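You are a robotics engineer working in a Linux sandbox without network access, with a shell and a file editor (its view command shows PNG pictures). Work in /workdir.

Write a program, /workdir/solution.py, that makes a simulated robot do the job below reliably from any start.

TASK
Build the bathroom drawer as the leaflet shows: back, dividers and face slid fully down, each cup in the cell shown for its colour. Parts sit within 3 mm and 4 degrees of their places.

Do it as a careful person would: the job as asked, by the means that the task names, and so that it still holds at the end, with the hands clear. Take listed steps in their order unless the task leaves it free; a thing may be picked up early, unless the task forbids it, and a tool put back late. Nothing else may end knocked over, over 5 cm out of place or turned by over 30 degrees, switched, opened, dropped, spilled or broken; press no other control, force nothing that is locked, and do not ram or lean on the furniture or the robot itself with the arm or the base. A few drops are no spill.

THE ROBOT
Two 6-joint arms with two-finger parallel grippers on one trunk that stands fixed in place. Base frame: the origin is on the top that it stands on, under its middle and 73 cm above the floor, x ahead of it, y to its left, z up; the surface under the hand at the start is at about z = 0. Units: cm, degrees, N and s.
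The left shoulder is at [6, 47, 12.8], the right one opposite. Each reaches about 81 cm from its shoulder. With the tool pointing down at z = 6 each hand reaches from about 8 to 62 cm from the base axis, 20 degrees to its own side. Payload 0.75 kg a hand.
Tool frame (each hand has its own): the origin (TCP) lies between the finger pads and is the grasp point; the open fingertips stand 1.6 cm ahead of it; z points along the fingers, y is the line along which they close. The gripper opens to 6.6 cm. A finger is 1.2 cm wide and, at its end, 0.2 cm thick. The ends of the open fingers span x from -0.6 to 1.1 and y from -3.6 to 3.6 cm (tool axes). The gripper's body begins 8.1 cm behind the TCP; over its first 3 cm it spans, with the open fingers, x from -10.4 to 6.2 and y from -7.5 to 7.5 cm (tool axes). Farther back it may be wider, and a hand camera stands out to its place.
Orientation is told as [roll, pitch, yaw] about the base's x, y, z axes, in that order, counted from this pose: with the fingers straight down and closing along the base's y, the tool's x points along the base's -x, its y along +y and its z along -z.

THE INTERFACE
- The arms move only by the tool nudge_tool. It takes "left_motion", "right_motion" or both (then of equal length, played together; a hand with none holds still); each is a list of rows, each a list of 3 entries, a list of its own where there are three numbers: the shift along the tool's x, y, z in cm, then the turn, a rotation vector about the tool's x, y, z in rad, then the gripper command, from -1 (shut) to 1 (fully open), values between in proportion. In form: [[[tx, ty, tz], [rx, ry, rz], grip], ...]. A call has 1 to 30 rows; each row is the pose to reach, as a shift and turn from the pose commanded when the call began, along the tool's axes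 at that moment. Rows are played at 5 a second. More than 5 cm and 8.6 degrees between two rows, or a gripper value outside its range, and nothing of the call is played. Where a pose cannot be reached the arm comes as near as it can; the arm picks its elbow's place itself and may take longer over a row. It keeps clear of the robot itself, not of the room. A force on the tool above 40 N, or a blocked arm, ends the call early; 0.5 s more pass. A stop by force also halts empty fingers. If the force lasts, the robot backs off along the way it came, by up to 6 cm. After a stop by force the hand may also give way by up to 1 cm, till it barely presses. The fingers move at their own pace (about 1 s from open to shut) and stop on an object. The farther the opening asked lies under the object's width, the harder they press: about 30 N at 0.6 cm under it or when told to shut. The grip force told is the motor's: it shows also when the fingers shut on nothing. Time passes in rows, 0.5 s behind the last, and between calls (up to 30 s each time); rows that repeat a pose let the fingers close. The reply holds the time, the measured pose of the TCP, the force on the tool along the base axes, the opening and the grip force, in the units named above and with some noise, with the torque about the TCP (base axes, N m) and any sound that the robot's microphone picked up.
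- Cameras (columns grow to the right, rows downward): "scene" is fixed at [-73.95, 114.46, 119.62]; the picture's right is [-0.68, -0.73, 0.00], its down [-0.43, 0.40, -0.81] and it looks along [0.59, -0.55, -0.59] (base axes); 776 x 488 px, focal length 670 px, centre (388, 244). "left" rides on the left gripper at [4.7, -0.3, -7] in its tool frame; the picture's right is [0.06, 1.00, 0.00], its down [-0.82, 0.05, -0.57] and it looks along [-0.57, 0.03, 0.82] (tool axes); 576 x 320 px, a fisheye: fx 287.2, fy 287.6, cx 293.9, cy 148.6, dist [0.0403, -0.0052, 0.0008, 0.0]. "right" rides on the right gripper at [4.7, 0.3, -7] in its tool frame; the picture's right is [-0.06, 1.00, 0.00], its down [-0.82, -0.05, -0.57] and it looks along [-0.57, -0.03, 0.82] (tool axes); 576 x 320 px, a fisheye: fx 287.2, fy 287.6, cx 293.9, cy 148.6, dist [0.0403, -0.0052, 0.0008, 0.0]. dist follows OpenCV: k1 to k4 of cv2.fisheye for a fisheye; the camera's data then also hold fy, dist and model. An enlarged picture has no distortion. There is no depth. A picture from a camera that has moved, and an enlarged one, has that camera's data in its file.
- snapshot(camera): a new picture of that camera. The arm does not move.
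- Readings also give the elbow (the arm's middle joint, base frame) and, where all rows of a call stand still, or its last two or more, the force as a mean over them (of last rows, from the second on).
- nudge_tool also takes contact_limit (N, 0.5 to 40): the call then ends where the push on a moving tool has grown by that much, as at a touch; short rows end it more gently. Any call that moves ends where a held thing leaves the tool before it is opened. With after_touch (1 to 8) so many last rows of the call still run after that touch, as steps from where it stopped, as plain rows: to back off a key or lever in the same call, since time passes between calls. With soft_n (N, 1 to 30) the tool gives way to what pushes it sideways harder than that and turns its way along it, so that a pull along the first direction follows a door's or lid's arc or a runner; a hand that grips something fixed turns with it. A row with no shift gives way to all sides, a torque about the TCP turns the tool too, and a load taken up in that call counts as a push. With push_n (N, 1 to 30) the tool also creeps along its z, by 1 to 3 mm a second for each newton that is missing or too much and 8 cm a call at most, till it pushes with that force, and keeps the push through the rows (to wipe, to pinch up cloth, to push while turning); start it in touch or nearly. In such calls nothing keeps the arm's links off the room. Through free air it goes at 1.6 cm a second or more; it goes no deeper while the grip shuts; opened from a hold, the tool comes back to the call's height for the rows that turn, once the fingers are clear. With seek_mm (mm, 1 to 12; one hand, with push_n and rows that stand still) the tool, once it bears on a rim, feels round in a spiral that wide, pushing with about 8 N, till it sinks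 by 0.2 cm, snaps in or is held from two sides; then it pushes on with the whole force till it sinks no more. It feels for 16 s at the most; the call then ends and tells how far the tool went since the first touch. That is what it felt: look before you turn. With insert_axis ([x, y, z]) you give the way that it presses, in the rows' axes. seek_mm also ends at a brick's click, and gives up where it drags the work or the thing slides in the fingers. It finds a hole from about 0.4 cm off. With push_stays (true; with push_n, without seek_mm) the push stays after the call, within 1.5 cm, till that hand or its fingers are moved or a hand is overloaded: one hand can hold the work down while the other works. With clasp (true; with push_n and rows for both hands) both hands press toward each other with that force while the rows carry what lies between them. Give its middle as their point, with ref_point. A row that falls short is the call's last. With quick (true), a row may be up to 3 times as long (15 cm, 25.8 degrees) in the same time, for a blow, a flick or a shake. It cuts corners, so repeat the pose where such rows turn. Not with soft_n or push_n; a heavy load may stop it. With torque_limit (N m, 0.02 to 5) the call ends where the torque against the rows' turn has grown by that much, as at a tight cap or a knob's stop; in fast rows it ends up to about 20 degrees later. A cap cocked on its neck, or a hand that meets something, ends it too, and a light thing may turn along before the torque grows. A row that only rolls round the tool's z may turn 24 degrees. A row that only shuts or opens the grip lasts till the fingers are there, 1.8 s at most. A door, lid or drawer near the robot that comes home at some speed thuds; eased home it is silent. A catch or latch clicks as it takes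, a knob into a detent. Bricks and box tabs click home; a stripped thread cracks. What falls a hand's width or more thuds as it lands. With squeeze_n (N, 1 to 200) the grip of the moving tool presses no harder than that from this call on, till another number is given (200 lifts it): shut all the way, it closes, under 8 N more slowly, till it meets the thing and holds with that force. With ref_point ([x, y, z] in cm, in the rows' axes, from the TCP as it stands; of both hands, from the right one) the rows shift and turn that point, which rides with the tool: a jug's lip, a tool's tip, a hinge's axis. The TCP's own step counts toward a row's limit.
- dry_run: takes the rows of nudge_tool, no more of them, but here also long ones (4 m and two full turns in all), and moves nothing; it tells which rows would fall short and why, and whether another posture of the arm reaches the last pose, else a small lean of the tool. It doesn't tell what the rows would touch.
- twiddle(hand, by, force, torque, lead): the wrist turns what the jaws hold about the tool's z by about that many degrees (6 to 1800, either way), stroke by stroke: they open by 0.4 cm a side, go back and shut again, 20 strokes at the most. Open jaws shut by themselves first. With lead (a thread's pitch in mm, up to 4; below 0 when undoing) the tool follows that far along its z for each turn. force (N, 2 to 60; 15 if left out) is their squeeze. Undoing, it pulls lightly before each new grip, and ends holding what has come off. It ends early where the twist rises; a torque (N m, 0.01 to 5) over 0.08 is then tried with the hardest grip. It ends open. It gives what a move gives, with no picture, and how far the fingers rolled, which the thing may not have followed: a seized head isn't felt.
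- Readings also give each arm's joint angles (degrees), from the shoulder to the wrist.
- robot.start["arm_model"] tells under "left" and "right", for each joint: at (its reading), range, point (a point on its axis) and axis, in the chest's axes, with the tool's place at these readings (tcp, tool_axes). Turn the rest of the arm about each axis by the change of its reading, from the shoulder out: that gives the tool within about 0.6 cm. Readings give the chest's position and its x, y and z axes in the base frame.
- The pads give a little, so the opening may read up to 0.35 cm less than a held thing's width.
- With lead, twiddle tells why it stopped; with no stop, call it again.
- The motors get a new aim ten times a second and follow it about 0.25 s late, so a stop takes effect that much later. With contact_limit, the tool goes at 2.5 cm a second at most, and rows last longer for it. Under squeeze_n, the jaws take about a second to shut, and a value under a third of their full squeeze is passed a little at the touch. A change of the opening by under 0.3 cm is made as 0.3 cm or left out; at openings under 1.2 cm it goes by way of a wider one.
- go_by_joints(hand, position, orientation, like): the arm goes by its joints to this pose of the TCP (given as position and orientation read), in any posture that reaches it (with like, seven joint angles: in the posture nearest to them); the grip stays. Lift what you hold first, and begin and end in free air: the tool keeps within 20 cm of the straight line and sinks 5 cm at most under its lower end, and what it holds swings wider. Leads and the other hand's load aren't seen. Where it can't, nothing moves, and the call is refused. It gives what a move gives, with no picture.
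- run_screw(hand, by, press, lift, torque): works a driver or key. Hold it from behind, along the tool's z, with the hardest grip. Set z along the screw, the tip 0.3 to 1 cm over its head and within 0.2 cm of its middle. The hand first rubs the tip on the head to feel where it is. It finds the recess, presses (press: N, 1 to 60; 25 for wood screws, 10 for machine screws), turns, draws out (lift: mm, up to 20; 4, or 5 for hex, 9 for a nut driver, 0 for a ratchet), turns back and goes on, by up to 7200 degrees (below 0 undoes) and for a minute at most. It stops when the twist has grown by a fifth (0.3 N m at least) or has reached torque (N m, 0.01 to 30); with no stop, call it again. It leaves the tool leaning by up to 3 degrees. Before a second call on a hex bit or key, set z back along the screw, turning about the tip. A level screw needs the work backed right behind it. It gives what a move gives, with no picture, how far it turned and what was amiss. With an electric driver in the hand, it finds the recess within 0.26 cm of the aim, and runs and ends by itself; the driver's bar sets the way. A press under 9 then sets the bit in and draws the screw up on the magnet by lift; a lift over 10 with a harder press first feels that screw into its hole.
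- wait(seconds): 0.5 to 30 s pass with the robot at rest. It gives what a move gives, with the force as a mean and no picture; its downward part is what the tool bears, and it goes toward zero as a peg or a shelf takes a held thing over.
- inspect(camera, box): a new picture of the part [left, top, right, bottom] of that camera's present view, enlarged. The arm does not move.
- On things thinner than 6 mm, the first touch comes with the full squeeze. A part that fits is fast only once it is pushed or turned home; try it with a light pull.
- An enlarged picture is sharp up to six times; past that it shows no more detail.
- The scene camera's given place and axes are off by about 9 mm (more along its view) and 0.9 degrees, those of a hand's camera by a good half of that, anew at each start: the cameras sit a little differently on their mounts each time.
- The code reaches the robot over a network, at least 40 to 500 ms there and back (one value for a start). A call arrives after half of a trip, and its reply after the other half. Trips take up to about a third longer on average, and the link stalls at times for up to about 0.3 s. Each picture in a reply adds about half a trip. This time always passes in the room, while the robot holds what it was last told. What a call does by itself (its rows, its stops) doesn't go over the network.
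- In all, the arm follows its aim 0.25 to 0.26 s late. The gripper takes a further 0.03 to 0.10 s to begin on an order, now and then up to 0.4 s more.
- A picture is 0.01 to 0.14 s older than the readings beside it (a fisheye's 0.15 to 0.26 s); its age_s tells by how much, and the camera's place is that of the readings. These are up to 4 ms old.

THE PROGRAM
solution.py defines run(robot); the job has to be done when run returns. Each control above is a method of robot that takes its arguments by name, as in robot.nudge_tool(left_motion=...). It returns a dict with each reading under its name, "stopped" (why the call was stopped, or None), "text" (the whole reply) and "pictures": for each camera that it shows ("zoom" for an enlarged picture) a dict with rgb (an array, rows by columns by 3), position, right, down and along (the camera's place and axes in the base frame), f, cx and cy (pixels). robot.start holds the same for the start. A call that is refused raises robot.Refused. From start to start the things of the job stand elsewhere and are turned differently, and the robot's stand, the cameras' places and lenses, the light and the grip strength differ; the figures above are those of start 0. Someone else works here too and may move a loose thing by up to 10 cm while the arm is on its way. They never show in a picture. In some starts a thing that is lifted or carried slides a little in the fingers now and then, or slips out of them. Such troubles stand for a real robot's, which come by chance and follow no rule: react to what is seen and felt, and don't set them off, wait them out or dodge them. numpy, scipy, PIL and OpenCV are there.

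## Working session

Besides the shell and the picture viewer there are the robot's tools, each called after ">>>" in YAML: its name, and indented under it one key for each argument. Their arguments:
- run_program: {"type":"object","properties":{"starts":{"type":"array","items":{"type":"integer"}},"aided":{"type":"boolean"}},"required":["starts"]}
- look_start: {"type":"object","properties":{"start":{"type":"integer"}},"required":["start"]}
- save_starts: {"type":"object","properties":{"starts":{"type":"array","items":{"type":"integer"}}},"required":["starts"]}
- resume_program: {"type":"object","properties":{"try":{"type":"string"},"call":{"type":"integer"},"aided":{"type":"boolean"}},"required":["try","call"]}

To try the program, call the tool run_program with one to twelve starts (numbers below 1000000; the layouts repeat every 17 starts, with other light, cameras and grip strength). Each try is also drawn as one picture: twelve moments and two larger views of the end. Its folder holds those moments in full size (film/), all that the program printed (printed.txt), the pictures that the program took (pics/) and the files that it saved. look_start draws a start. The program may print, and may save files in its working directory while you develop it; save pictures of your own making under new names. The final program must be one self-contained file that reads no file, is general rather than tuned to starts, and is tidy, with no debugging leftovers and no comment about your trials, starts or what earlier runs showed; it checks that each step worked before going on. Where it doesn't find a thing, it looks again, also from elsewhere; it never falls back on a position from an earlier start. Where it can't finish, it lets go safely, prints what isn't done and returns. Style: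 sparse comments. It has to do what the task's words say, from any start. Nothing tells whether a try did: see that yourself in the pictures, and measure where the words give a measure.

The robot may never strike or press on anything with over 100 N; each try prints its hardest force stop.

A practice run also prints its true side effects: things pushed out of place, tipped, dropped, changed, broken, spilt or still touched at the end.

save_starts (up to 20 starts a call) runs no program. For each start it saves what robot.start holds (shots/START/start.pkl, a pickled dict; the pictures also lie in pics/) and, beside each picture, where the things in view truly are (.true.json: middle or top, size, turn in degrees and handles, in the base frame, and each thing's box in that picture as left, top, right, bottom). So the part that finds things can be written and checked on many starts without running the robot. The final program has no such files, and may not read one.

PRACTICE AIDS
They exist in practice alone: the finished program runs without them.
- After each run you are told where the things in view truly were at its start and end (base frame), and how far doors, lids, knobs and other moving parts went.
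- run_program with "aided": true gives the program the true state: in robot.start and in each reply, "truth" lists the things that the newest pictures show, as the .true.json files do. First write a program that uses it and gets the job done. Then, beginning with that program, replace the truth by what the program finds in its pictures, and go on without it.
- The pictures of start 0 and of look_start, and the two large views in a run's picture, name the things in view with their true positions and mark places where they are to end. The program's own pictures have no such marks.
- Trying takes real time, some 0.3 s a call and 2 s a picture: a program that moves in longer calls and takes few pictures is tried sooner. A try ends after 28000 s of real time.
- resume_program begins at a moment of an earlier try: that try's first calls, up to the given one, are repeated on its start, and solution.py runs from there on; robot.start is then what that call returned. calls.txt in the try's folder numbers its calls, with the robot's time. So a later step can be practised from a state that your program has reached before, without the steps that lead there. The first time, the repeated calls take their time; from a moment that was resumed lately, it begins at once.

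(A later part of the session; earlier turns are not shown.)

```bash
cd /workdir && cat src/d_arm.py src/e_plan.py
```

```text
# ---------------------------------------------------------------- the arms

class Trouble(Exception):
    """A step could not be done as planned."""


class NoWay(Trouble):
    """A move could not be planned, so nothing has moved."""


class Linkage:
    """An arm as it truly is: the given chain plus errors in joints, base, lengths and camera mount."""

    SPREAD = np.array([1.2, 0.8, 0.8, 3.5, 2.5, 4.5] + [0.5] * 3 + [0.4] * 2 + [0.07] * 2 + [0.55] * 3 + [0.5] * 3)

    def __init__(self, given, given_mount, errors=np.zeros(19)):
        self.given, self.given_mount, self.errors = given, given_mount, errors
        self.chain = copy.copy(given)
        self.chain.upper += errors[11]
        self.chain.fore += errors[12]
        self.chain.limits = np.column_stack([given.limits[:, 0] + np.maximum(errors[:6], 0),
                                             given.limits[:, 1] + np.minimum(errors[:6], 0)])
        self.chain.limits[4, 0] = 8
        self.base = pose(given.shoulder + errors[6:9], rot(rad([*errors[9:11], 0]))) @ pose(-given.shoulder)
        self.unbase = inv(self.base)
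        self.mount = pose(given_mount[:3, 3] + errors[13:16], rot(rad(errors[16:])) @ given_mount[:3, :3])

    def links(self, q):
        elbow, wrist, T = self.chain.links(q + self.errors[:6])
        return apply(self.base, elbow), apply(self.base, wrist), self.base @ T

    def fk(self, q):
        return self.base @ self.chain.fk(q + self.errors[:6])

    def ik(self, T, margin=3.0):
        q = self.chain.ik(self.unbase @ T, margin=margin)
        return None if q is None else q - self.errors[:6]


class Arm:
    """Moves one arm along joint paths, leading its soft, sticky joints by their sag and play."""

    SAG = np.array([0, 0.35, 0.35, 1.7, 0.9, 0])
    PLAY = np.array([0.3, 0.42, 0.28, 0.15, 0.2, 0.36])
    PLAY_BY_LOAD = np.array([0, 0.1, 0.1, 0, 0, 0])

    def __init__(self, robot, side):
        self.robot, self.side, self.other = robot, side, None
        self.given = Chain(robot.start["arm_model"][side], robot.start["chest position"])
        self.note(robot.start)
        self.lens = {k: v for k, v in robot.start["pictures"][side].items() if k != "rgb"}
        self.linkage = Linkage(self.given, inv(self.read) @ camera_pose(self.lens))
        self.opening = self.width
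        self.held = self.in_hand = self.grip = None
        self.bias, self.setbacks = np.zeros(6), []
        self.guess_aim()

    def note(self, reply):
        side = self.side
        self.read = tool_pose(reply[side + "_position"], reply[side + "_orientation"])
        self.q = self.joints_at(self.read, np.delete(reply[side + "_joint angles"], 2))
        self.width = reply[side + "_grip_width"]
        self.force = np.array(reply[side + "_contact_force"])

    def joints_at(self, T, near):
        q = self.given.ik(T, near, margin=-1)
        return q if q is not None and np.abs(q - near).max() < 5 else np.array(near, float)

    def call(self, control, **arguments):
        reply = getattr(self.robot, control)(**arguments)
        for arm in (self, self.other):
            arm.note(reply)
            if arm.held:
                arm.held.T = arm.tool @ arm.in_hand
        return reply

    @property
    def tool(self):
        return self.linkage.fk(self.q)

    def slack(self, q):
        """How far gravity drags each joint from its aim, and the half width of its play."""
        def energy(angles):
            elbow, wrist, T = self.given.links(angles)
            return (0.9 * elbow[2] + 1.6 * wrist[2] + 9 * T[2, 2]) / 30
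        here, load = energy(q), np.zeros(6)
        for j in range(1, 5):
            load[j] = (here - energy(q + 0.1 * np.eye(6)[j])) / rad(0.1)
        return self.SAG * load, self.PLAY + self.PLAY_BY_LOAD * np.abs(load)

    def guess_aim(self):
        self.lean = np.zeros(6)
        self.aim, self.anchored = self.q - self.slack(self.q)[0], False

    def anchor(self):
        """Makes the commanded pose known again; only in free air."""
        T = self.given.fk(self.aim)
        try:
            self.call("go_by_joints", hand=self.side, position=T[:3, 3].tolist(),
                      orientation=tool_angles(T).tolist(), like=np.insert(self.aim, 2, 0).tolist())
            self.anchored = True
        except self.robot.Refused:
            pass

    def play(self, aims, **options):
        """Sends joint aims as rows."""
        poses, kept = [self.given.fk(self.aim)], [self.aim]
        for aim in aims:
            start, (far, turn) = kept[-1], gap(poses[-1], self.given.fk(aim))
            n = max(1, math.ceil(max(far / 4.7, turn / 8)))
            kept += [start + (aim - start) * (k + 1) / n for k in range(n)]
            poses += [self.given.fk(a) for a in kept[-n:]]
        grip = float(np.clip(self.opening / 3.3 - 1, -1, 1))
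        for first in range(0, len(poses) - 1, 30):
            steps = inv(poses[first]) @ np.array(poses[first + 1:first + 31])
            rows = [[D[:3, 3].tolist(), rotvec(D[:3, :3]).tolist(), grip] for D in steps]
            reply = self.call("nudge_tool", **{self.side + "_motion": rows}, **options)
            self.aim = kept[first + len(rows)]
            short = "out of reach" in reply["text"] or np.abs(self.aim - self.q).max() > 7
            if reply["stopped"] or short:
                self.setbacks += [self.q] * (not reply["stopped"])
                self.guess_aim()
                raise Trouble(f"the {self.side} arm was stopped: {reply['stopped'] or 'it fell short'}")

    def follow(self, path, touching=False, **options):
        aims, q, lean, start = [], self.q, self.lean, self.q
        sag, play = self.slack(q)
        moved = np.zeros(6, bool)
        for target in path:
            moving = np.abs(target - q) > 0.035
            moved |= moving
            lean, q = np.where(moving, np.sign(target - q), lean), np.where(moving, target, q)
            sag, play = self.slack(q)
            aims.append(np.where(moved, q - sag + self.bias + lean * play, self.aim))
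        self.play(aims, **options)
        if not touching:
            lead = self.aim - self.q + sag
            slid = moved & (np.abs(self.q - start) > 0.06)
            self.bias += 0.3 * (np.where(slid, lead - lean * play, np.clip(self.bias, lead - play, lead + play)) - self.bias)
            self.lean = lean

    def shiver(self, path, amounts, **options):
        """Follows a path with every joint's aim swinging across its play, which frees the joints to yield."""
        aims = []
        for k, (q, amount) in enumerate(zip(path, amounts)):
            sag, play = self.slack(q)
            swing = 1 - 2 * ((k + np.array([0, 1, 3, 2, 1, 2])) // 2 % 2)
            aims.append(q - sag + self.bias + amount * play * swing)
        self.lean = np.zeros(6)
        self.play(aims, **options)

    def joint_path(self, poses):
        path = [self.linkage.ik(T, 0.2) for T in poses]
        if any(q is None for q in path) or np.abs(np.diff([self.q] + path, axis=0)).max() > 25:
            raise NoWay(f"the {self.side} arm cannot make a straight move")
        return path

    def line(self, T, step):
        start = self.tool
        far, angle = gap(start, T)
        n = max(1, math.ceil(max(far, angle / 3) / step))
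        return self.joint_path([blend(start, T, (k + 1) / n) for k in range(n)])

    def move(self, T, step=0.8, **options):
        path = self.line(T, step)
        self.follow(path + path[-1:], **options)

    def ease(self, path):
        """Follows a path through a close fit."""
        self.shiver(path + path[-1:] * 4, [1.2] * len(path) + [0.9, 0.7, 0.5, 0])

    def settle(self, T, within, tries):
        """Comes to rest at a pose in free air, in the middle of each joint's play."""
        q, = self.joint_path([T])
        for _ in range(tries):
            self.shiver([q] * 15, [*np.linspace(1.45, 0.45, 14), 0])
            error = q - self.q
            self.bias = self.bias + 0.85 * error - 0.6 * np.clip(error, -0.2, 0.2)
            print("    settle", delta(T, self.tool), self.bias)  #D
            far, angle = gap(self.tool, T)
            if far < within and angle < 3 * within:
                break

    def travel(self, corners, pace=1.0):
        path, q = [], self.q
        for corner in corners:
            far, angle = gap(self.given.fk(q), self.given.fk(corner))
            rows = max(far / 3.6, angle / 6.0, np.abs(corner - q).max() / 6.5) / pace
            n = math.ceil(rows) + 2
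            speed = np.minimum(1, np.minimum(np.arange(n) + 0.7, np.arange(n, 0, -1) - 0.5) / 2)
            path += [q + (corner - q) * t for t in np.cumsum(speed) / speed.sum()]
            q = corner
        self.follow(path)

    def set_grip(self, opening, squeeze=200):
        rows = 2 + int(abs(opening - self.width) / 1.5)
        self.opening = opening
        self.play([self.aim] * rows, squeeze_n=squeeze)

    def to_fisheye(self, C):
        radial = np.hypot(C[:, 0], C[:, 1]) + 1e-9
        theta = np.arctan2(radial, C[:, 2])
        bent = theta * np.polyval([*self.lens["dist"][::-1], 1], theta ** 2)
        return self.lens["f"] * C[:, :2] * (bent / radial)[:, None] + [self.lens["cx"], self.lens["cy"]]

    def finger_mask(self, view):
        mask = np.zeros(view.blocked.shape, np.uint8)
        for sign in (-1, 1):
            corners = [(x, sign * (self.width / 2 + y), 1.65 - d) for d in (0, 5.2, 7.4)
                       for x in (-0.15 - 0.365 * d, 0.85 + 0.21 * d) for y in (0.07 * d, 0.24 + 0.46 * d)]
            uv = view.pixels(apply(inv(self.linkage.mount), corners))
            cv2.fillConvexPoly(mask, cv2.convexHull(np.clip(uv, -9000, 9000).astype(np.int32)), 1)
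        return cv2.dilate(mask, np.ones((11, 11))) > 0

    def blank_view(self):
        """An empty stand-in for a picture, to judge a viewpoint by."""
        view = View(dict(self.lens, rgb=np.zeros((400, 400, 3)), f=300, cx=200, cy=300))
        view.blocked, view.others = self.finger_mask(view), arm_things(self.other)
        return view

    def picture(self, points=None):
        """An enlarged picture round the given world points, or a wide one."""
        self.call("wait", seconds=0.5)
        uv, least = np.array([[-0.8, -0.4], [0.8, -0.3]]), 0.2
        if points is not None:
            C = apply(inv(self.tool @ self.linkage.mount), points)
            uv = np.clip(C[:, :2] / np.maximum(C[:, 2:], 1), [-1, -1.1], [1, 0.6])
            least = np.clip(9 / C[:, 2].mean(), 0.2, 0.8)
        middle = np.maximum((uv.min(0) + uv.max(0)) / 2, [-1, -0.42])
        half = max(np.abs(uv - middle).max() + 0.06, least)
        strip = self.to_fisheye(np.array([[middle[0] + s * half, middle[1], 1] for s in (-1, 0, 1)]))
        box = np.clip([strip.min(0) - [0, 12], strip.max(0) + [0, 12]], 0, [576, 320]).astype(int).ravel().tolist()
        view = View(self.robot.inspect(camera=self.side, box=box)["pictures"]["zoom"])
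        view.arm, view.q = self, self.joints_at(view.read @ inv(self.linkage.given_mount), self.q)
        view.T = self.linkage.fk(view.q) @ self.linkage.mount
        view.blocked, view.others = self.finger_mask(view), arm_things(self.other)
        return view


def pose_error(A, B):
    return np.concatenate([A[:3, 3] - B[:3, 3], rotvec(A[:3, :3] @ B[:3, :3].T)])


def whitener(covariance, shift, turn):
    return np.linalg.cholesky(inv(covariance + np.diag([shift ** 2] * 3 + [rad(turn) ** 2] * 3))).T


def calibrate(arms, views, mounts):
    """Fits both arms to the camera poses found from the kit; returns the shift that brings the kit's frame to theirs."""
    def parts(x):
        links = {arm: Linkage(arm.given, arm.linkage.given_mount, e) for arm, e in zip(arms, x[3:].reshape(2, -1))}
        return links, pose([x[0], x[1], 0], rz(x[2]))

    def residuals(x):
        links, frame = parts(x)
        r = [v.weight @ pose_error(links[v.arm].fk(v.q) @ links[v.arm].mount, frame @ v.T) for v in views]
        r += [weight @ pose_error(links[arm].mount, mount) for arm, (mount, weight) in mounts.items()]
        return np.concatenate(r)

    spread = np.concatenate([[9, 9, 15], Linkage.SPREAD, Linkage.SPREAD])
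    x = np.concatenate([np.zeros(3)] + [arm.linkage.errors for arm in arms])
    trust = 1.0
    for k in range(6):
        r = residuals(x)
        if k < 2:
            J = np.column_stack([(residuals(x + d) - r) / 1e-3 for d in 1e-3 * np.eye(len(x))])
        else:
            trust = np.repeat(1 / (1 + (r.reshape(-1, 6) ** 2).mean(1) / 4), 6)
        H = (J.T * trust) @ J + np.diag(spread ** -2)
        x = x - np.linalg.solve(H, J.T @ (trust * r) + x / spread ** 2)
    links, frame = parts(x)
    for arm in arms:
        arm.linkage = links[arm]
    return frame, np.sqrt((residuals(x).reshape(-1, 6) ** 2).mean(1))


# ---------------------------------------------------------------- keeping clear

HAND_BOXES = [((-2.8, -7.6, -11), (2.8, 7.6, -7.8)), ((-3.5, -3, -20), (3.5, 3, -8)),
              ((-10.8, -2.6, -14.2), (-3, 2.6, -9.2)), ((2, -1.6, -11), (6.1, 1.6, -6.6))]


def lump(boxes, T=np.eye(4)):
    return Thing(Body(boxes, [((0, 0, 0), (0, 0, 0.1))]), T)


def balls_in(box, radius):
    """Balls (x, y, z, radius) that nearly fill a box."""
    low, high = np.array(box, float)
    radius = min(radius, 0.62 * (high - low).min())
    axes = [np.linspace(a + 0.75 * radius, b - 0.75 * radius, 1 + math.ceil((b - a - 1.5 * radius) / max(1.5 * radius, 0.9)))
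            if b - a > 1.7 * radius else [(a + b) / 2] for a, b in zip(low, high)]
    return [(*p, radius) for p in itertools.product(*axes)]


def finger_span(depth):
    """A finger's x range and thickness at this distance from its tip."""
    return -0.2 - 0.365 * depth, 0.85 + 0.21 * depth, min(0.24 + 0.44 * depth, 2.7)


PALM = [b for box, radius in zip(HAND_BOXES, (2, 3.6, 2, 1.4)) for b in balls_in(box, radius)]
PALM_BALLS = len(PALM)


@functools.lru_cache(maxsize=64)
def hand_balls(width):
    balls = list(PALM)
    for depth in (0.1, 0.5, 1.0, 1.6, 2.3, 3.1, 4.1, 5.3, 6.8, 8.3):
        low, high, thick = finger_span(min(depth, 7.2))
        radius = thick / 2
        for x in np.linspace(low + 0.7 * radius, high - 0.7 * radius, 3):
            balls += [(x, sign * (width / 2 + radius), 1.62 - depth, radius) for sign in (-1, 1)]
    return np.array(balls)


@functools.lru_cache(maxsize=64)
def hand_body(width):
    boxes = list(HAND_BOXES)
    for near, far in ((0, 1.2), (1.2, 2.8), (2.8, 5), (5, 9.4)):
        low, high, thick = finger_span(min(far, 7.2))
        boxes += mirrored([((low, width / 2, 1.7 - near), (high, width / 2 + thick, 1.6 - far))], (1, -1, 1))
    return lump(boxes).body


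@functools.lru_cache(maxsize=None)
def body_balls(body):
    return np.array([b for box in body.solid for b in balls_in(box, 1.0)])


def moved_balls(T, balls):
    return np.column_stack([apply(T, balls[:, :3]), balls[:, 3]])


def bar(a, b, radius):
    along = b - a
    R = axes_zy(along, np.cross(EZ, along) + 1e-6 * EY)
    return lump([((-radius, -radius, -0.7 * radius), (radius, radius, np.linalg.norm(along) + 0.7 * radius))], pose(a, R))


def arm_things(arm, q=None, width=None):
    elbow, wrist, T = arm.linkage.links(arm.q if q is None else q)
    hand = Thing(hand_body(round(arm.width if width is None else width, 1)), T)
    return [hand, bar(elbow, wrist, 4.5), bar(arm.given.shoulder, elbow, 4)]


def stands(arms):
    """The top that the robot stands on, its post and its arms' feet."""
    boxes = [((-60, -120, -10), (120, 120, 0)), ((-6, -6, 0), (5.5, 6, 14)), ((-25, -5, 0), (3, 5, 90))]
    for arm in arms:
        x, y, _ = arm.given.shoulder
        boxes += [((x - a, y - b, 0), (x + a, y + b, z)) for a, b, z in
                  ((10.3, 4.5, 1.2), (4.5, 10.3, 1.2), (8, 8, 1.2), (6.6, 3.5, 16), (3.5, 6.6, 16), (5.3, 5.3, 16))]
        boxes.append(((x - 22, y - 6, 0), (x, y + 6, 8)))
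    return lump(boxes)


class Room:
    """Distances from balls to the solid boxes of some things."""

    def __init__(self, things):
        self.axes = np.concatenate([np.tile(t.T[:3, :3].T, (len(t.body.solid), 1)) for t in things])
        middles = np.concatenate([apply(t.T, t.body.solid.mean(1)) for t in things])
        self.offset = (self.axes * np.repeat(middles, 3, axis=0)).sum(1)[:, None].astype(np.float32)
        self.half = np.concatenate([np.diff(t.body.solid, axis=1).ravel() / 2 for t in things])[:, None].astype(np.float32)
        self.axes = self.axes.astype(np.float32)

    def distances(self, balls):
        balls = balls.astype(np.float32)
        d = np.maximum(np.abs(self.axes @ balls[:, :3].T - self.offset) - self.half, 0)
        d *= d
        return np.sqrt((d[0::3] + d[1::3] + d[2::3]).min(0)) - balls[:, 3]

    def clearance(self, balls):
        return float(self.distances(balls).min())


def arm_balls(arm, q, hand):
    elbow, wrist, T = arm.linkage.links(q)
    links = np.column_stack([elbow + np.outer(np.linspace(0, 1, 7), wrist - elbow), np.full(7, 5.0)])
    return np.vstack([moved_balls(T, hand), links])


def carried_balls(arm):
    hand = hand_balls(round(arm.width, 1))
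    return np.vstack([hand, moved_balls(arm.in_hand, body_balls(arm.held.body))]) if arm.held else hand


def find_way(arm, goal, room, margin):
    """Corners of a short joint path to the goal that keeps the margin, or None."""
    hand, levers = carried_balls(arm), rad(np.array([55, 55, 42, 24, 24, 15]))

    def clear(q):
        return room.clearance(arm_balls(arm, q, hand))

    def length(a, b):
        return float(np.linalg.norm((a - b) * levers))

    def passable(i, j):
        a, b, total, s = nodes[i], nodes[j], length(nodes[i], nodes[j]), 0
        while s < total:
            room_here = clear(a + (b - a) * s / total)
            need = min(margin, free[i] + 0.15 * s - 0.1, free[j] + 0.15 * (total - s) - 0.1)
            if room_here < need:
                return False
            s += max(0.8, room_here - need)
        return True

    nodes = [arm.q, goal]
    free = [clear(q) for q in nodes]
    if passable(0, 1):
        return [goal]
    rng, ends, known = np.random.default_rng(2), [arm.linkage.fk(q) for q in nodes], {(0, 1): False}
    for spread in (0, 12, 30):
        extra = [arm.linkage.ik(shifted(T, up * EZ + back * unit(arm.given.shoulder - T[:3, 3])))
                 for T in ends for up in (3, 7, 13, 20) for back in (0, 7)] if not spread else []
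        for t in rng.random(50):
            q = nodes[0] + (goal - nodes[0]) * t + rng.normal(size=6) * spread
            q[1:3] -= rng.random(2) * (30, 15)
            extra.append(q if arm.linkage.chain.room(q) > 8 else None)
        for q in extra:
            if q is not None and clear(q) > margin:
                nodes.append(q), free.append(margin + 1)
        heap, done = [(0, 0, 0, (0,))], set()
        while heap:
            _, cost, i, route = heapq.heappop(heap)
            if i in done:
                continue
            if i:
                if route[-2:] not in known:
                    known[route[-2:]] = passable(*route[-2:])
                if not known[route[-2:]]:
                    continue
            if i == 1:
                return [nodes[k] for k in route[1:]]
            done.add(i)
            for j in set(range(len(nodes))) - done if len(route) < 5 else {1}:
                step = cost + length(nodes[i], nodes[j]) + 6
                heapq.heappush(heap, (step + length(nodes[j], goal), step, j, route + (j,)))
    return None
```

```bash
cd /workdir && cat src/f_scene.py src/g_grasp.py
```

```text
# ---------------------------------------------------------------- looking round

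def level(T, z):
    return pose([T[0, 3], T[1, 3], z], rz(yaw_of(T)))


def sliding(owners, pivot, shift, turn):
    return Free(owners, pivot, [shift, shift, 1e-3], [1e-3, 1e-3, turn])


class Scene:
    """What is known of the work top, and the moves that take the cameras round it."""

    def __init__(self, robot):
        self.left, self.right = self.arms = Arm(robot, "left"), Arm(robot, "right")
        self.left.other, self.right.other = self.right, self.left
        self.stands = stands(self.arms)
        self.rng = np.random.default_rng(0)
        self.unseen = [lump([((8, -70, 0), (70, 70, 13)), ((47, -70, 0), (70, 70, 29))])]
        self.things, self.missing, self.views, self.eyes = [], [], [], []
        self.board = self.shell = None

    def obstacles(self, arm, without=()):
        things = [t for t in self.things if t is not arm.held and t not in without]
        return [self.stands] + self.unseen + things + arm_things(arm.other)

    def go(self, arm, q, margin=2.5, pace=1.0):
        if not arm.anchored:
            arm.anchor()
        way = None if q is None else find_way(arm, q, Room(self.obstacles(arm)), margin)
        if way is None:
            raise NoWay(f"no free way for the {arm.side} arm")
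        arm.travel(way, pace)

    def park(self, arm):
        side = np.sign(arm.given.shoulder[1])
        q = arm.linkage.ik(pose([20, 38 * side, 30], rz(-35 * side) @ DOWN))
        if np.abs(q - arm.q).max() > 4:
            self.go(arm, q, 3)

    def viewpoints(self, arm, target, distance, steep, count=200, margin=3.0, also=()):
        """Free arm postures whose camera has the target in the clear part of its view."""
        room, hand = Room(self.obstacles(arm) + list(also)), carried_balls(arm)
        found = []
        for _ in range(20 * count):
            around, roll = self.rng.uniform(0, 360, 2)
            toward = -(rz(around) @ ry(-self.rng.uniform(*steep)))[:, 0]
            R = axes_zy(toward, rz(roll) @ EX + 0.01 * EZ) @ rx(-self.rng.uniform(15, 22))
            camera = pose(target - toward * self.rng.uniform(*distance), R)
            q = arm.linkage.ik(camera @ inv(arm.linkage.mount), 7)
            if q is not None and abs(q[3]) < 120 and room.clearance(arm_balls(arm, q, hand)) > margin:
                found.append((q, camera))
                if len(found) == count:
                    break
        return found

    def wide_look(self, arm, target, first=False):
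        """A wide picture from a posture unlike the earlier ones, so that it also tells about the arm."""
        options = self.viewpoints(arm, target, (38, 44) if first else (27, 36), (65, 90) if first else (48, 88), 40, 4.5)
        if not options:
            return None
        earlier = [v.q for v in self.views if v.arm is arm]
        if first:
            q = max(options, key=lambda o: abs(o[1][1, 0]) - np.abs(o[0] - arm.q).max() / 300)[0]
        else:
            def novelty(option):
                apart = np.abs(np.array(earlier + [arm.q]) - option[0]) / [25, 30, 30, 45, 30, 90]
                return np.minimum(apart, 1).sum(1).min() - np.abs(option[0] - arm.q).max() / 150
            q = max(options, key=novelty)[0]
        self.go(arm, q, 4)
        return arm.picture()

    def find_mount(self, arm, view):
        """Where the camera sits on the hand, from the fingertips that it sees."""
        placed = view.T, view.others
        view.T, view.blocked, view.others = arm.linkage.given_mount, np.zeros_like(view.blocked), []
        pairs, free = [(view, Thing(make_fingers(arm.width), np.eye(4)))], Free(view, view.T[:3, 3], 0.55, 0.5)
        fit = search(pairs, free, blur=6, count=5000)
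        found = view.T, whitener(refine(pairs, [free], (), (3, 2.5)), 0.03, 0.05)
        (view.T, view.others), view.maps = placed, {}
        if fit < 0.6:
            return False
        self.mounts[arm] = found
        return True

    def find_board(self, view):
        board = Thing(BOARD, pose([31, 0, 0]), "board")
        kit = [board] + [Thing(body, board.T @ pose([x, y, BOARD_TOP]), name) for name, body, (x, y) in RACKS]
        tries = []
        for y in (-8, -4, 0, 4, 8):
            free = Free(kit, view.T[:3, 3], [1.2, 2, 1], [2, 2.5, 4])
            start = [t.T for t in kit], free.pivot, free.moved
            for thing in kit:
                thing.T = shifted(thing.T, y * EY)
            tries.append((search([(view, t) for t in kit], free, kit, 8, 8000, 3), board.T))
            restore(free, start)
        fit, found = max(tries, key=lambda t: t[0])
        if fit < 0.36:
            return False
        move = level(found, 0) @ inv(board.T)
        for thing in kit:
            thing.T = move @ thing.T
        view.T = board.T @ inv(found) @ view.T
        self.board, self.things = board, kit
        return True

    def register(self, view, doubt):
        """Finds the camera's true pose from the kit's edges."""
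        free = Free(view, view.arm.tool[:3, 3], 0.3 + 0.4 * doubt, 0.6 + 2.2 * doubt)
        view.fit = search([(view, t) for t in self.things], free, self.things, 8, int(2500 + 7000 * doubt ** 2))
        view.maps = {}
        return view.fit > 0.36

    def adjust(self):
        """Refits cameras and things together, then the arms to the cameras."""
        loose = [t for t in self.things if t.body in (SHELL, FACE) and fit_of(self.views, t, self.things) > 0.45]
        pairs = [(v, t) for v in self.views for t in self.things if t.body not in (FACE, CUP, LEAFLET) or t in loose]
        frees = [Free(v, v.T[:3, 3], 1, 2) for v in self.views] + [sliding(t, t.middle, 0.5, 2) for t in loose]
        covariance = refine(pairs, frees, self.things, (4, 2.5, 2.5))
        for k, view in enumerate(self.views):
            view.weight = whitener(3 * covariance[6 * k:6 * k + 6, 6 * k:6 * k + 6], 0.03, 0.07)
        self.calibrate()

    def calibrate(self):
        frame, misfit = calibrate(self.arms, self.views, self.mounts)
        for owner in self.things + self.views:
            owner.T = frame @ owner.T
        return misfit

    def ground(self, points):
        inside = (np.abs(apply(inv(self.board.T), points)[..., :2]) < BOARD.high[:2]).all(-1)
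        return np.where(inside, BOARD_TOP, 0.0)

    def candidates(self, views, body, rests, spots, count, apart, variants=3, blur=6):
        """The likeliest poses of a body, a few unlike ones for each of the best spots."""
        spots = spots + np.outer(self.ground(spots), EZ)
        scores, found = sweep(views, body, rests, spots, blur), []
        turns = np.array([[gap(a, b)[1] for b in rests] for a in rests])
        for _ in range(count):
            near = np.linalg.norm(spots - spots[scores.max(0).argmax()], axis=1) < apart
            local = scores * near
            for _ in range(variants):
                k, n = np.unravel_index(local.argmax(), local.shape)
                found.append(shifted(rests[k], spots[n]))
                local[turns[k] < 50] = 0
                if not local.any():
                    break
            scores[:, near] = 0
        return found

    def facing(self, views, point, count):
        """The pictures that show a point best."""
        def merit(view):
            uv = view.project(point + 4 * np.vstack([np.eye(3), -np.eye(3)]))
            return view.shows(uv).mean() - np.linalg.norm(view.T[:3, 3] - point) / 150
        return sorted((v for v in views if v.shows(v.project(point))), key=merit)[::-1][:count]

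    def shell_guesses(self, views, middle, turns, known):
        x, y, _ = middle
        for view in views:
            explain(view, known)
        rests, spots = [resting(SHELL, rz(a)) for a in turns], grid((x - 14.5, x + 14.5), (y - 18, y + 18), 1.0)
        guesses = self.candidates(views, SHELL, rests, spots, 3, 2, 3, 7)
        for view in views:
            explain(view, [])
        return [level(T, BOARD_TOP) for T in guesses]

    def find_shell(self, views):
        known = [t for t in self.things if t.body is not SHELL]
        views, found = self.facing(views, self.board.middle, 5) or views, []
        for T in self.shell_guesses(views, self.board.middle, range(0, 360, 5), known):
            shell = Thing(SHELL, T)
            found.append((search([(v, shell) for v in views], sliding(shell, shell.middle, 0.7, 2.5), known, 4, 600), shell.T))
        fit, T = max(found, key=lambda f: f[0])
        if fit < 0.42:
            return False
        if self.shell is None:
            self.shell = Thing(SHELL, T, "shell")
            self.things.append(self.shell)
        self.shell.T = T
        return True

    def survey(self):
        self.mounts = {}
        for arm in self.arms:
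            self.park(arm)
        spots = {self.left: [(0, 8), (-8, 24), (4, 30), (0, 2), (-12, 36), (-10, 12), (2, 16)],
                 self.right: [(0, -8), (0, -28), (-4, -36), (0, -2), (4, -30), (-8, -14), (2, -16)]}
        for arm in self.right, self.left:
            taken = 0
            for x, y in spots[arm] * 2:
                target = apply(self.board.T if self.board else pose([31, 0, 0]), [x, y, 3])
                view = self.wide_look(arm, target, taken == 0)
                if view is None:
                    continue
                if arm not in self.mounts and self.find_mount(arm, view):
                    self.calibrate()
                    view.T = arm.linkage.fk(view.q) @ arm.linkage.mount
                view.blocked = arm.finger_mask(view)
                doubt = 0.2 if self.board is None else (1.5, 1.2, 1, 0.7, 0.5)[min(taken, 4)]
                if (self.board or self.find_board(view)) and self.register(view, doubt):
                    self.views.append(view)
                    taken += 1
                    if self.shell is None:
                        self.find_shell(self.views[-3:])
                    self.adjust()
                if taken == len(spots[arm]):
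                    break
            if taken < 4 or arm not in self.mounts:
                raise Trouble(f"the {arm.side} camera does not show the kit")
            self.park(arm)
        if not self.find_shell(self.views):
            raise Trouble("the drawer shell was not found")
        for view in self.views:
            view.T = view.arm.linkage.fk(view.q) @ view.arm.linkage.mount
        self.adjust()


# ---------------------------------------------------------------- choosing grips

class Grip:
    """The tool's pose in a body's frame; `inserts` tells whether the part can be put in with it.

    With a skew the hand comes in leaning, and the part turns flat between the pads as it is lifted."""

    skew, spare = 0, 0.24

    def __init__(self, point, approach, across, width, cost, inserts=False, play=1.5):
        self.T = pose(point, axes_zy(approach, across))
        self.width, self.cost, self.inserts, self.kind = width, cost, inserts, self
        self.opening = round(min(6.6, width + play), 1)

    def skewed(self, skew):
        grip = copy.copy(self)
        grip.skew, grip.opening = skew, round(min(6.6, self.opening + 0.045 * abs(skew)), 1)
        return grip

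    def on(self, thing):
        return thing.T @ self.T @ pose(R=rx(self.skew))


WEIGHT = {LONG: 0.4, SHORT: 0.3, BACK: 0.85, FACE: 2.8, CUP: 0.3}


def plate_grips(body):
    (_, near, _), (half, far, height) = body.solid[0]
    thick, y, heavy = far - near, (near + far) / 2, WEIGHT[body]
    depth = 0.45 if body is FACE else 0.9
    offsets = {LONG: (1.6, 3, 4.4, 7.8, 10), SHORT: (0, 1.3, 4.7, 6.5)}.get(body, (0, 2, 4, 6.3, 10.8))
    offsets = sorted({s * x for x in offsets for s in (-1, 1)})
    grips = []
    for side in (-1, 1):
        for x, tilt in itertools.product(offsets, (0, 12, -12, 24, -24, 36, -36, 50, -50, 65, -65)):
            cost = (0.08 + 0.12 * heavy) * abs(x) + 0.3 * (tilt / 20) ** 2
            grips.append(Grip((x, y, height - depth), ry(tilt) @ -EZ, side * EY, thick, cost, True))
            grips.append(Grip((x, y, 0.9), ry(tilt) @ EZ, side * EY, thick, cost + 0.5))
            if abs(tilt) < 15 and body is not FACE:
                grips.append(Grip((x, y, height + 0.1), ry(tilt) @ -EZ, side * EY, thick, cost + 2, True, 0.9))
        for end, z, tilt in itertools.product((-1, 1), (0.3, 0.7), (0, 30, -30)):
            grips.append(Grip((end * (half - 1), y, z * height), ry(tilt) @ EX * -end, side * EY, thick, 1.5 + 1.6 * heavy))
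        if height < 6.5:
            for x, face, tilt in itertools.product(offsets, (-1, 1), (0, 20, -20)):
                approach = rz(tilt) @ EY * face
                point = np.array([x, y + face * (thick / 2 - 0.08 - 0.55 * abs(approach[0])), height / 2]) - 1.62 * approach
                grips.append(Grip(point, approach, side * EZ, height, 3 + 0.2 * abs(x) + abs(tilt) / 15))
        if body is FACE:
            grips += [Grip((0, -3.7, 5.3), rz(tilt) @ EY, side * EZ, 0.8, 2.5 + abs(tilt) / 15) for tilt in (0, 15, -15)]
    return grips


def cup_grips():
    grips = []
    for quarter, side in itertools.product(range(4), (-1, 1)):
        turn = rz(90 * quarter)
        for tilt, z in itertools.product((0, 12, 24, 36, 48), (4.75, 5.3)):
            if tilt or quarter < 2:
                approach = turn @ ry(tilt) @ -EZ
                grips.append(Grip(np.array([0, 0, z]) - 1.2 * approach, approach, turn @ EY * side, 5.15,
                                  0.3 * (tilt / 20) ** 2 + 0.7 * (z - 4.75), True))
        for tilt, z in itertools.product((45, 60, 75, 90, 110, 135, 160, 180), (1.8, 3.3, 4.6)):
            approach = turn @ ry(tilt) @ -EZ
            grips.append(Grip(np.array([0, 0, z]) - 0.6 * approach, approach, turn @ EY * side, 4.85 + z / 18, 1 + tilt / 200))
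    return grips


@functools.lru_cache(maxsize=None)
def grips_of(body):
    """All grips in which the open hand is clear of the body itself."""
    room = Room([Thing(body, np.eye(4))])
    grips = cup_grips() if body is CUP else plate_grips(body)
    for grip in grips:
        balls = moved_balls(grip.T, hand_balls(grip.opening))
        grip.clear = room.clearance(balls[:PALM_BALLS]) > 0.7 and room.clearance(balls[PALM_BALLS:]) > 0.02
    return sorted((g for g in grips if g.clear), key=lambda g: g.cost)


def strain(arm, q):
    """How much a posture is to be shunned: a stretched elbow, joints near their ends, a straight wrist, a setback."""
    bend, spare = q[2] - arm.given.crank, arm.linkage.chain.room(q)
    setbacks = sum(12 * math.exp(-(np.abs(q - bad)[:5].max() / 20) ** 2) for bad in arm.setbacks)
    return ((max(0, 45 - bend) / 22) ** 2 + max(0, 14 - spare) / 12 + 3 * max(0, 4 - spare)
            + max(0, 28 - q[4]) / 15 + setbacks)


def reach_cost(arm, poses, opening, room, margin):
    """Cost of passing the hand through these poses, or infinity."""
    qs, tightest = [], 9
    for T in poses:
        q = arm.linkage.ik(T, 1.5)
        if q is None or (qs and np.abs(q - qs[-1]).max() > 50):
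            return math.inf
        qs.append(q)
    for q in qs:
        balls = arm_balls(arm, q, hand_balls(opening))
        tightest = min(tightest, room.clearance(balls))
        if tightest < margin:
            return math.inf
    return max(strain(arm, q) for q in qs) + max(0, 1 - tightest) + 20 * max(0, min(0.3, margin + 0.15) - tightest)


def backed(T, distance):
    return T @ pose([0, 0, -distance])


@functools.lru_cache(maxsize=None)
def hands_on(body):
    return np.array([np.vstack([moved_balls(backed(g.T, d), hand_balls(g.opening)) for d in (0, 3)]) for g in grips_of(body)])


@functools.lru_cache(maxsize=1000)
def hands_apart(body, grip):
    """Clearance between a hand on the body and a second one in each grip, also while either comes or goes."""
    room, hands = Room([Thing(hand_body(grip.opening), backed(grip.T, d)) for d in (0, 3)]), hands_on(body)
    return dict(zip(grips_of(body), room.distances(hands.reshape(-1, 4)).reshape(len(hands), -1).min(1)))


def twist_on(grip, body, R):
    """Torque of the body's weight on a grip, weighted by how badly fingers bear it."""
    torque = grip.T[:3, :3].T @ np.cross(body.middle - grip.T[:3, 3], R.T @ -EZ) * WEIGHT[body]
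    return float(np.linalg.norm(torque * [0.3, 1, 0.5]))


MEETING_TURNS = [rz(a) @ ry(b) @ rx(c) for a in range(0, 360, 20) for b in (0, 20, -20, 45, -45, 80, -80)
                 for c in (0, 30, -30, 60, -60, 90, -90, 135, -135, 180)]


def meeting(body, giver, given, taker, taken, room):
    """A pose in the air where both hands can hold the body, with its cost."""
    span = unit(taker.given.shoulder - giver.given.shoulder)
    between, options = (given.T[:3, 3] + taken.T[:3, 3]) / 2, []
    for R in MEETING_TURNS:
        a, b = R @ given.T[:3, 2], R @ taken.T[:3, 2]
        if a @ span > -0.25 and b @ span < 0.25 and max(a[2], b[2]) < 0.35:
            options.append((0.15 * (twist_on(given, body, R) + twist_on(taken, body, R)) + 0.5 * (b - a) @ span, R))
    best = math.inf, None
    for cost, R in sorted(options, key=lambda o: o[0])[:40]:
        for x, y, z in itertools.product((27, 21, 33), (0, 6, -6), (17, 22, 28)):
            T = pose(np.array([x, y, z]) - R @ between, R)
            qs = [arm.linkage.ik(backed(T @ grip.T, d), 8) for arm, grip in ((giver, given), (taker, taken)) for d in (0, 7)]
            if any(q is None for q in qs) or max(np.abs(qs[0] - qs[1]).max(), np.abs(qs[2] - qs[3]).max()) > 40:
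                continue
            total = cost + strain(giver, qs[0]) + strain(taker, qs[2]) + 0.05 * z
            if total >= best[0]:
                continue
            first, second = arm_balls(giver, qs[0], hand_balls(given.opening)), arm_balls(taker, qs[2], hand_balls(taken.opening))
            if (room.clearance(np.vstack([first, second, moved_balls(T, body_balls(body))])) > 3
                    and Room(arm_things(giver, qs[0])[1:]).clearance(second) > 3
                    and Room(arm_things(taker, qs[2])[1:]).clearance(first) > 3):
                best = total, T
    return best


class Goal:
    """A place in the shell for a part, in each of the turns that come to the same.

    Gates are the spans of height over the seat in which the part may catch on something."""

    def __init__(self, name, body, point, turns, gates, colour=None):
        self.name, self.body, self.gates, self.colour = name, body, gates, colour
        self.poses, self.key = [pose(point, rz(a)) for a in turns], tuple(point)
        inward = np.clip((0, MIDDLE_ROW, 0) - np.multiply(point, (1, 1, 0)), -0.8, 0.8)
        self.hover = {CUP: inward, FACE: -EY}.get(body, 0) + (RIM - point[2] + 2.5) * EZ


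def release_height(body, grip, T, room):
    """How far over its seat a part has to be let go for the fingers to stay clear."""
    heights, spare = (np.arange(0, 2.2, 0.3), 0.22) if body is CUP else ((0,), grip.spare)
    for height in heights:
        if room.clearance(moved_balls(shifted(T, height * EZ) @ grip.T, hand_balls(parting(grip)))) > spare:
            return height
    return None


def parting(grip):
    return round(min(6.6, grip.width + 0.8), 1)


def placing(arm, grip, goal, shell, room):
    """Cost, seat (in the shell's frame) and release height of the best way to put the part in with this grip."""
    best = math.inf, None, None
    for seat in goal.poses if grip.inserts else ():
        T = shell.T @ seat
        if arm.linkage.ik(T @ grip.T) is None:
            continue
        height = release_height(goal.body, grip, T, room)
        if height is not None:
            low = shifted(T, height * EZ) @ grip.T
            poses = [backed(low, 4), low, shifted(T, 4 * EZ) @ grip.T, shell.T @ shifted(seat, goal.hover) @ grip.T]
            cost = reach_cost(arm, poses, parting(grip), room, grip.spare / 2) + 0.4 * height + grip.cost
            best = min(best, (cost, seat, height), key=lambda b: b[0])
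    return best


def picking(arm, grip, thing, room):
    T = grip.on(thing)
    margin = -0.1 if thing.body is not CUP and grip.width > 4 else 0.15
    cost = reach_cost(arm, [backed(T, 6), backed(T, 3), T, shifted(T, 4 * EZ)], grip.opening, room, margin)
    return cost + grip.cost + abs(grip.skew) / 10


def first_holds(arms, thing, room):
    """The ways to get hold of a thing as (cost, arm, grip); leaning ones too where it is hard to get at."""
    leans = (0,) if thing.body is CUP else (0, 6) if abs(thing.T[2, 2]) > 0.9 else (0, 7, 14, 21)
    holds = []
    for lean in leans:
        grips = [g.skewed(skew) for g in grips_of(thing.body) for skew in {lean, -lean} if g.width < 4 or not lean]
        holds += [(picking(arm, grip, thing, room), arm, grip) for arm in arms for grip in grips]
        if min(hold[0] for hold in holds) < 2.5:
            break
    return [hold for hold in holds if hold[0] < math.inf]


def setting_down(arm, grip, T, room):
    low = shifted(T, 0.15 * EZ) @ grip.T
    return reach_cost(arm, [backed(low, 4), low, shifted(low, 4 * EZ)], grip.opening, room, 0.3) + grip.cost


HANDOVER, RELAY, HAND_GAP = 4.0, 2.5, 1.2


def cheapest(holds, arm=None):
    return sorted((hold for hold in holds if arm in (None, hold[1])), key=lambda hold: hold[0])


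def best_chain(body, firsts, lasts, room, bound=math.inf):
    """The cheapest way from a first hold to a last one through one or two handovers.

    Holds are (cost, arm, grip); returns the cost and a list of (arm, grip, meeting pose)."""
    chains = []
    for arm in dict.fromkeys(hold[1] for hold in firsts):
        mine = cheapest(firsts, arm)
        for last_cost, taker, last in cheapest(lasts, arm.other)[:90]:
            gaps = [hands_apart(body, last)[g.kind] if g.kind else hands_apart(body, g)[last] for _, _, g in mine]
            fitting = [(cost + HANDOVER + max(0, 3 - apart) + last_cost, [(arm, grip), (taker, last)])
                       for (cost, _, grip), apart in zip(mine, gaps) if apart > HAND_GAP]
            chains += sorted(fitting, key=lambda c: c[0])[:6]
        for (cost, _, grip), (last_cost, _, last) in itertools.product(mine[:6], cheapest(lasts, arm)[:12]):
            before, after = hands_apart(body, grip.kind or grip), hands_apart(body, last)
            middles = [g for g in grips_of(body) if min(before[g], after[g]) > HAND_GAP + 0.5][:4]
            chains += [(cost + g.cost + 2 * HANDOVER + last_cost, [(arm, grip), (arm.other, g), (arm, last)]) for g in middles]

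    @functools.lru_cache(maxsize=None)
    def passing(giver, given, taken):
        return meeting(body, giver, given, giver.other, taken, room)

    best = bound, None
    for tried, (cost, holds) in enumerate(sorted(chains, key=lambda c: c[0])):
        if cost >= best[0] or tried >= (15 if best[1] else 80):
            break
        steps = [holds[0] + (None,)]
        for (giver, given), (taker, taken) in zip(holds, holds[1:]):
            extra, T = passing(giver, given.kind or given, taken)
            cost += extra
            steps.append((taker, taken, T))
            if T is None:
                break
        best = min(best, (cost, steps), key=lambda b: b[0])
    return best
```

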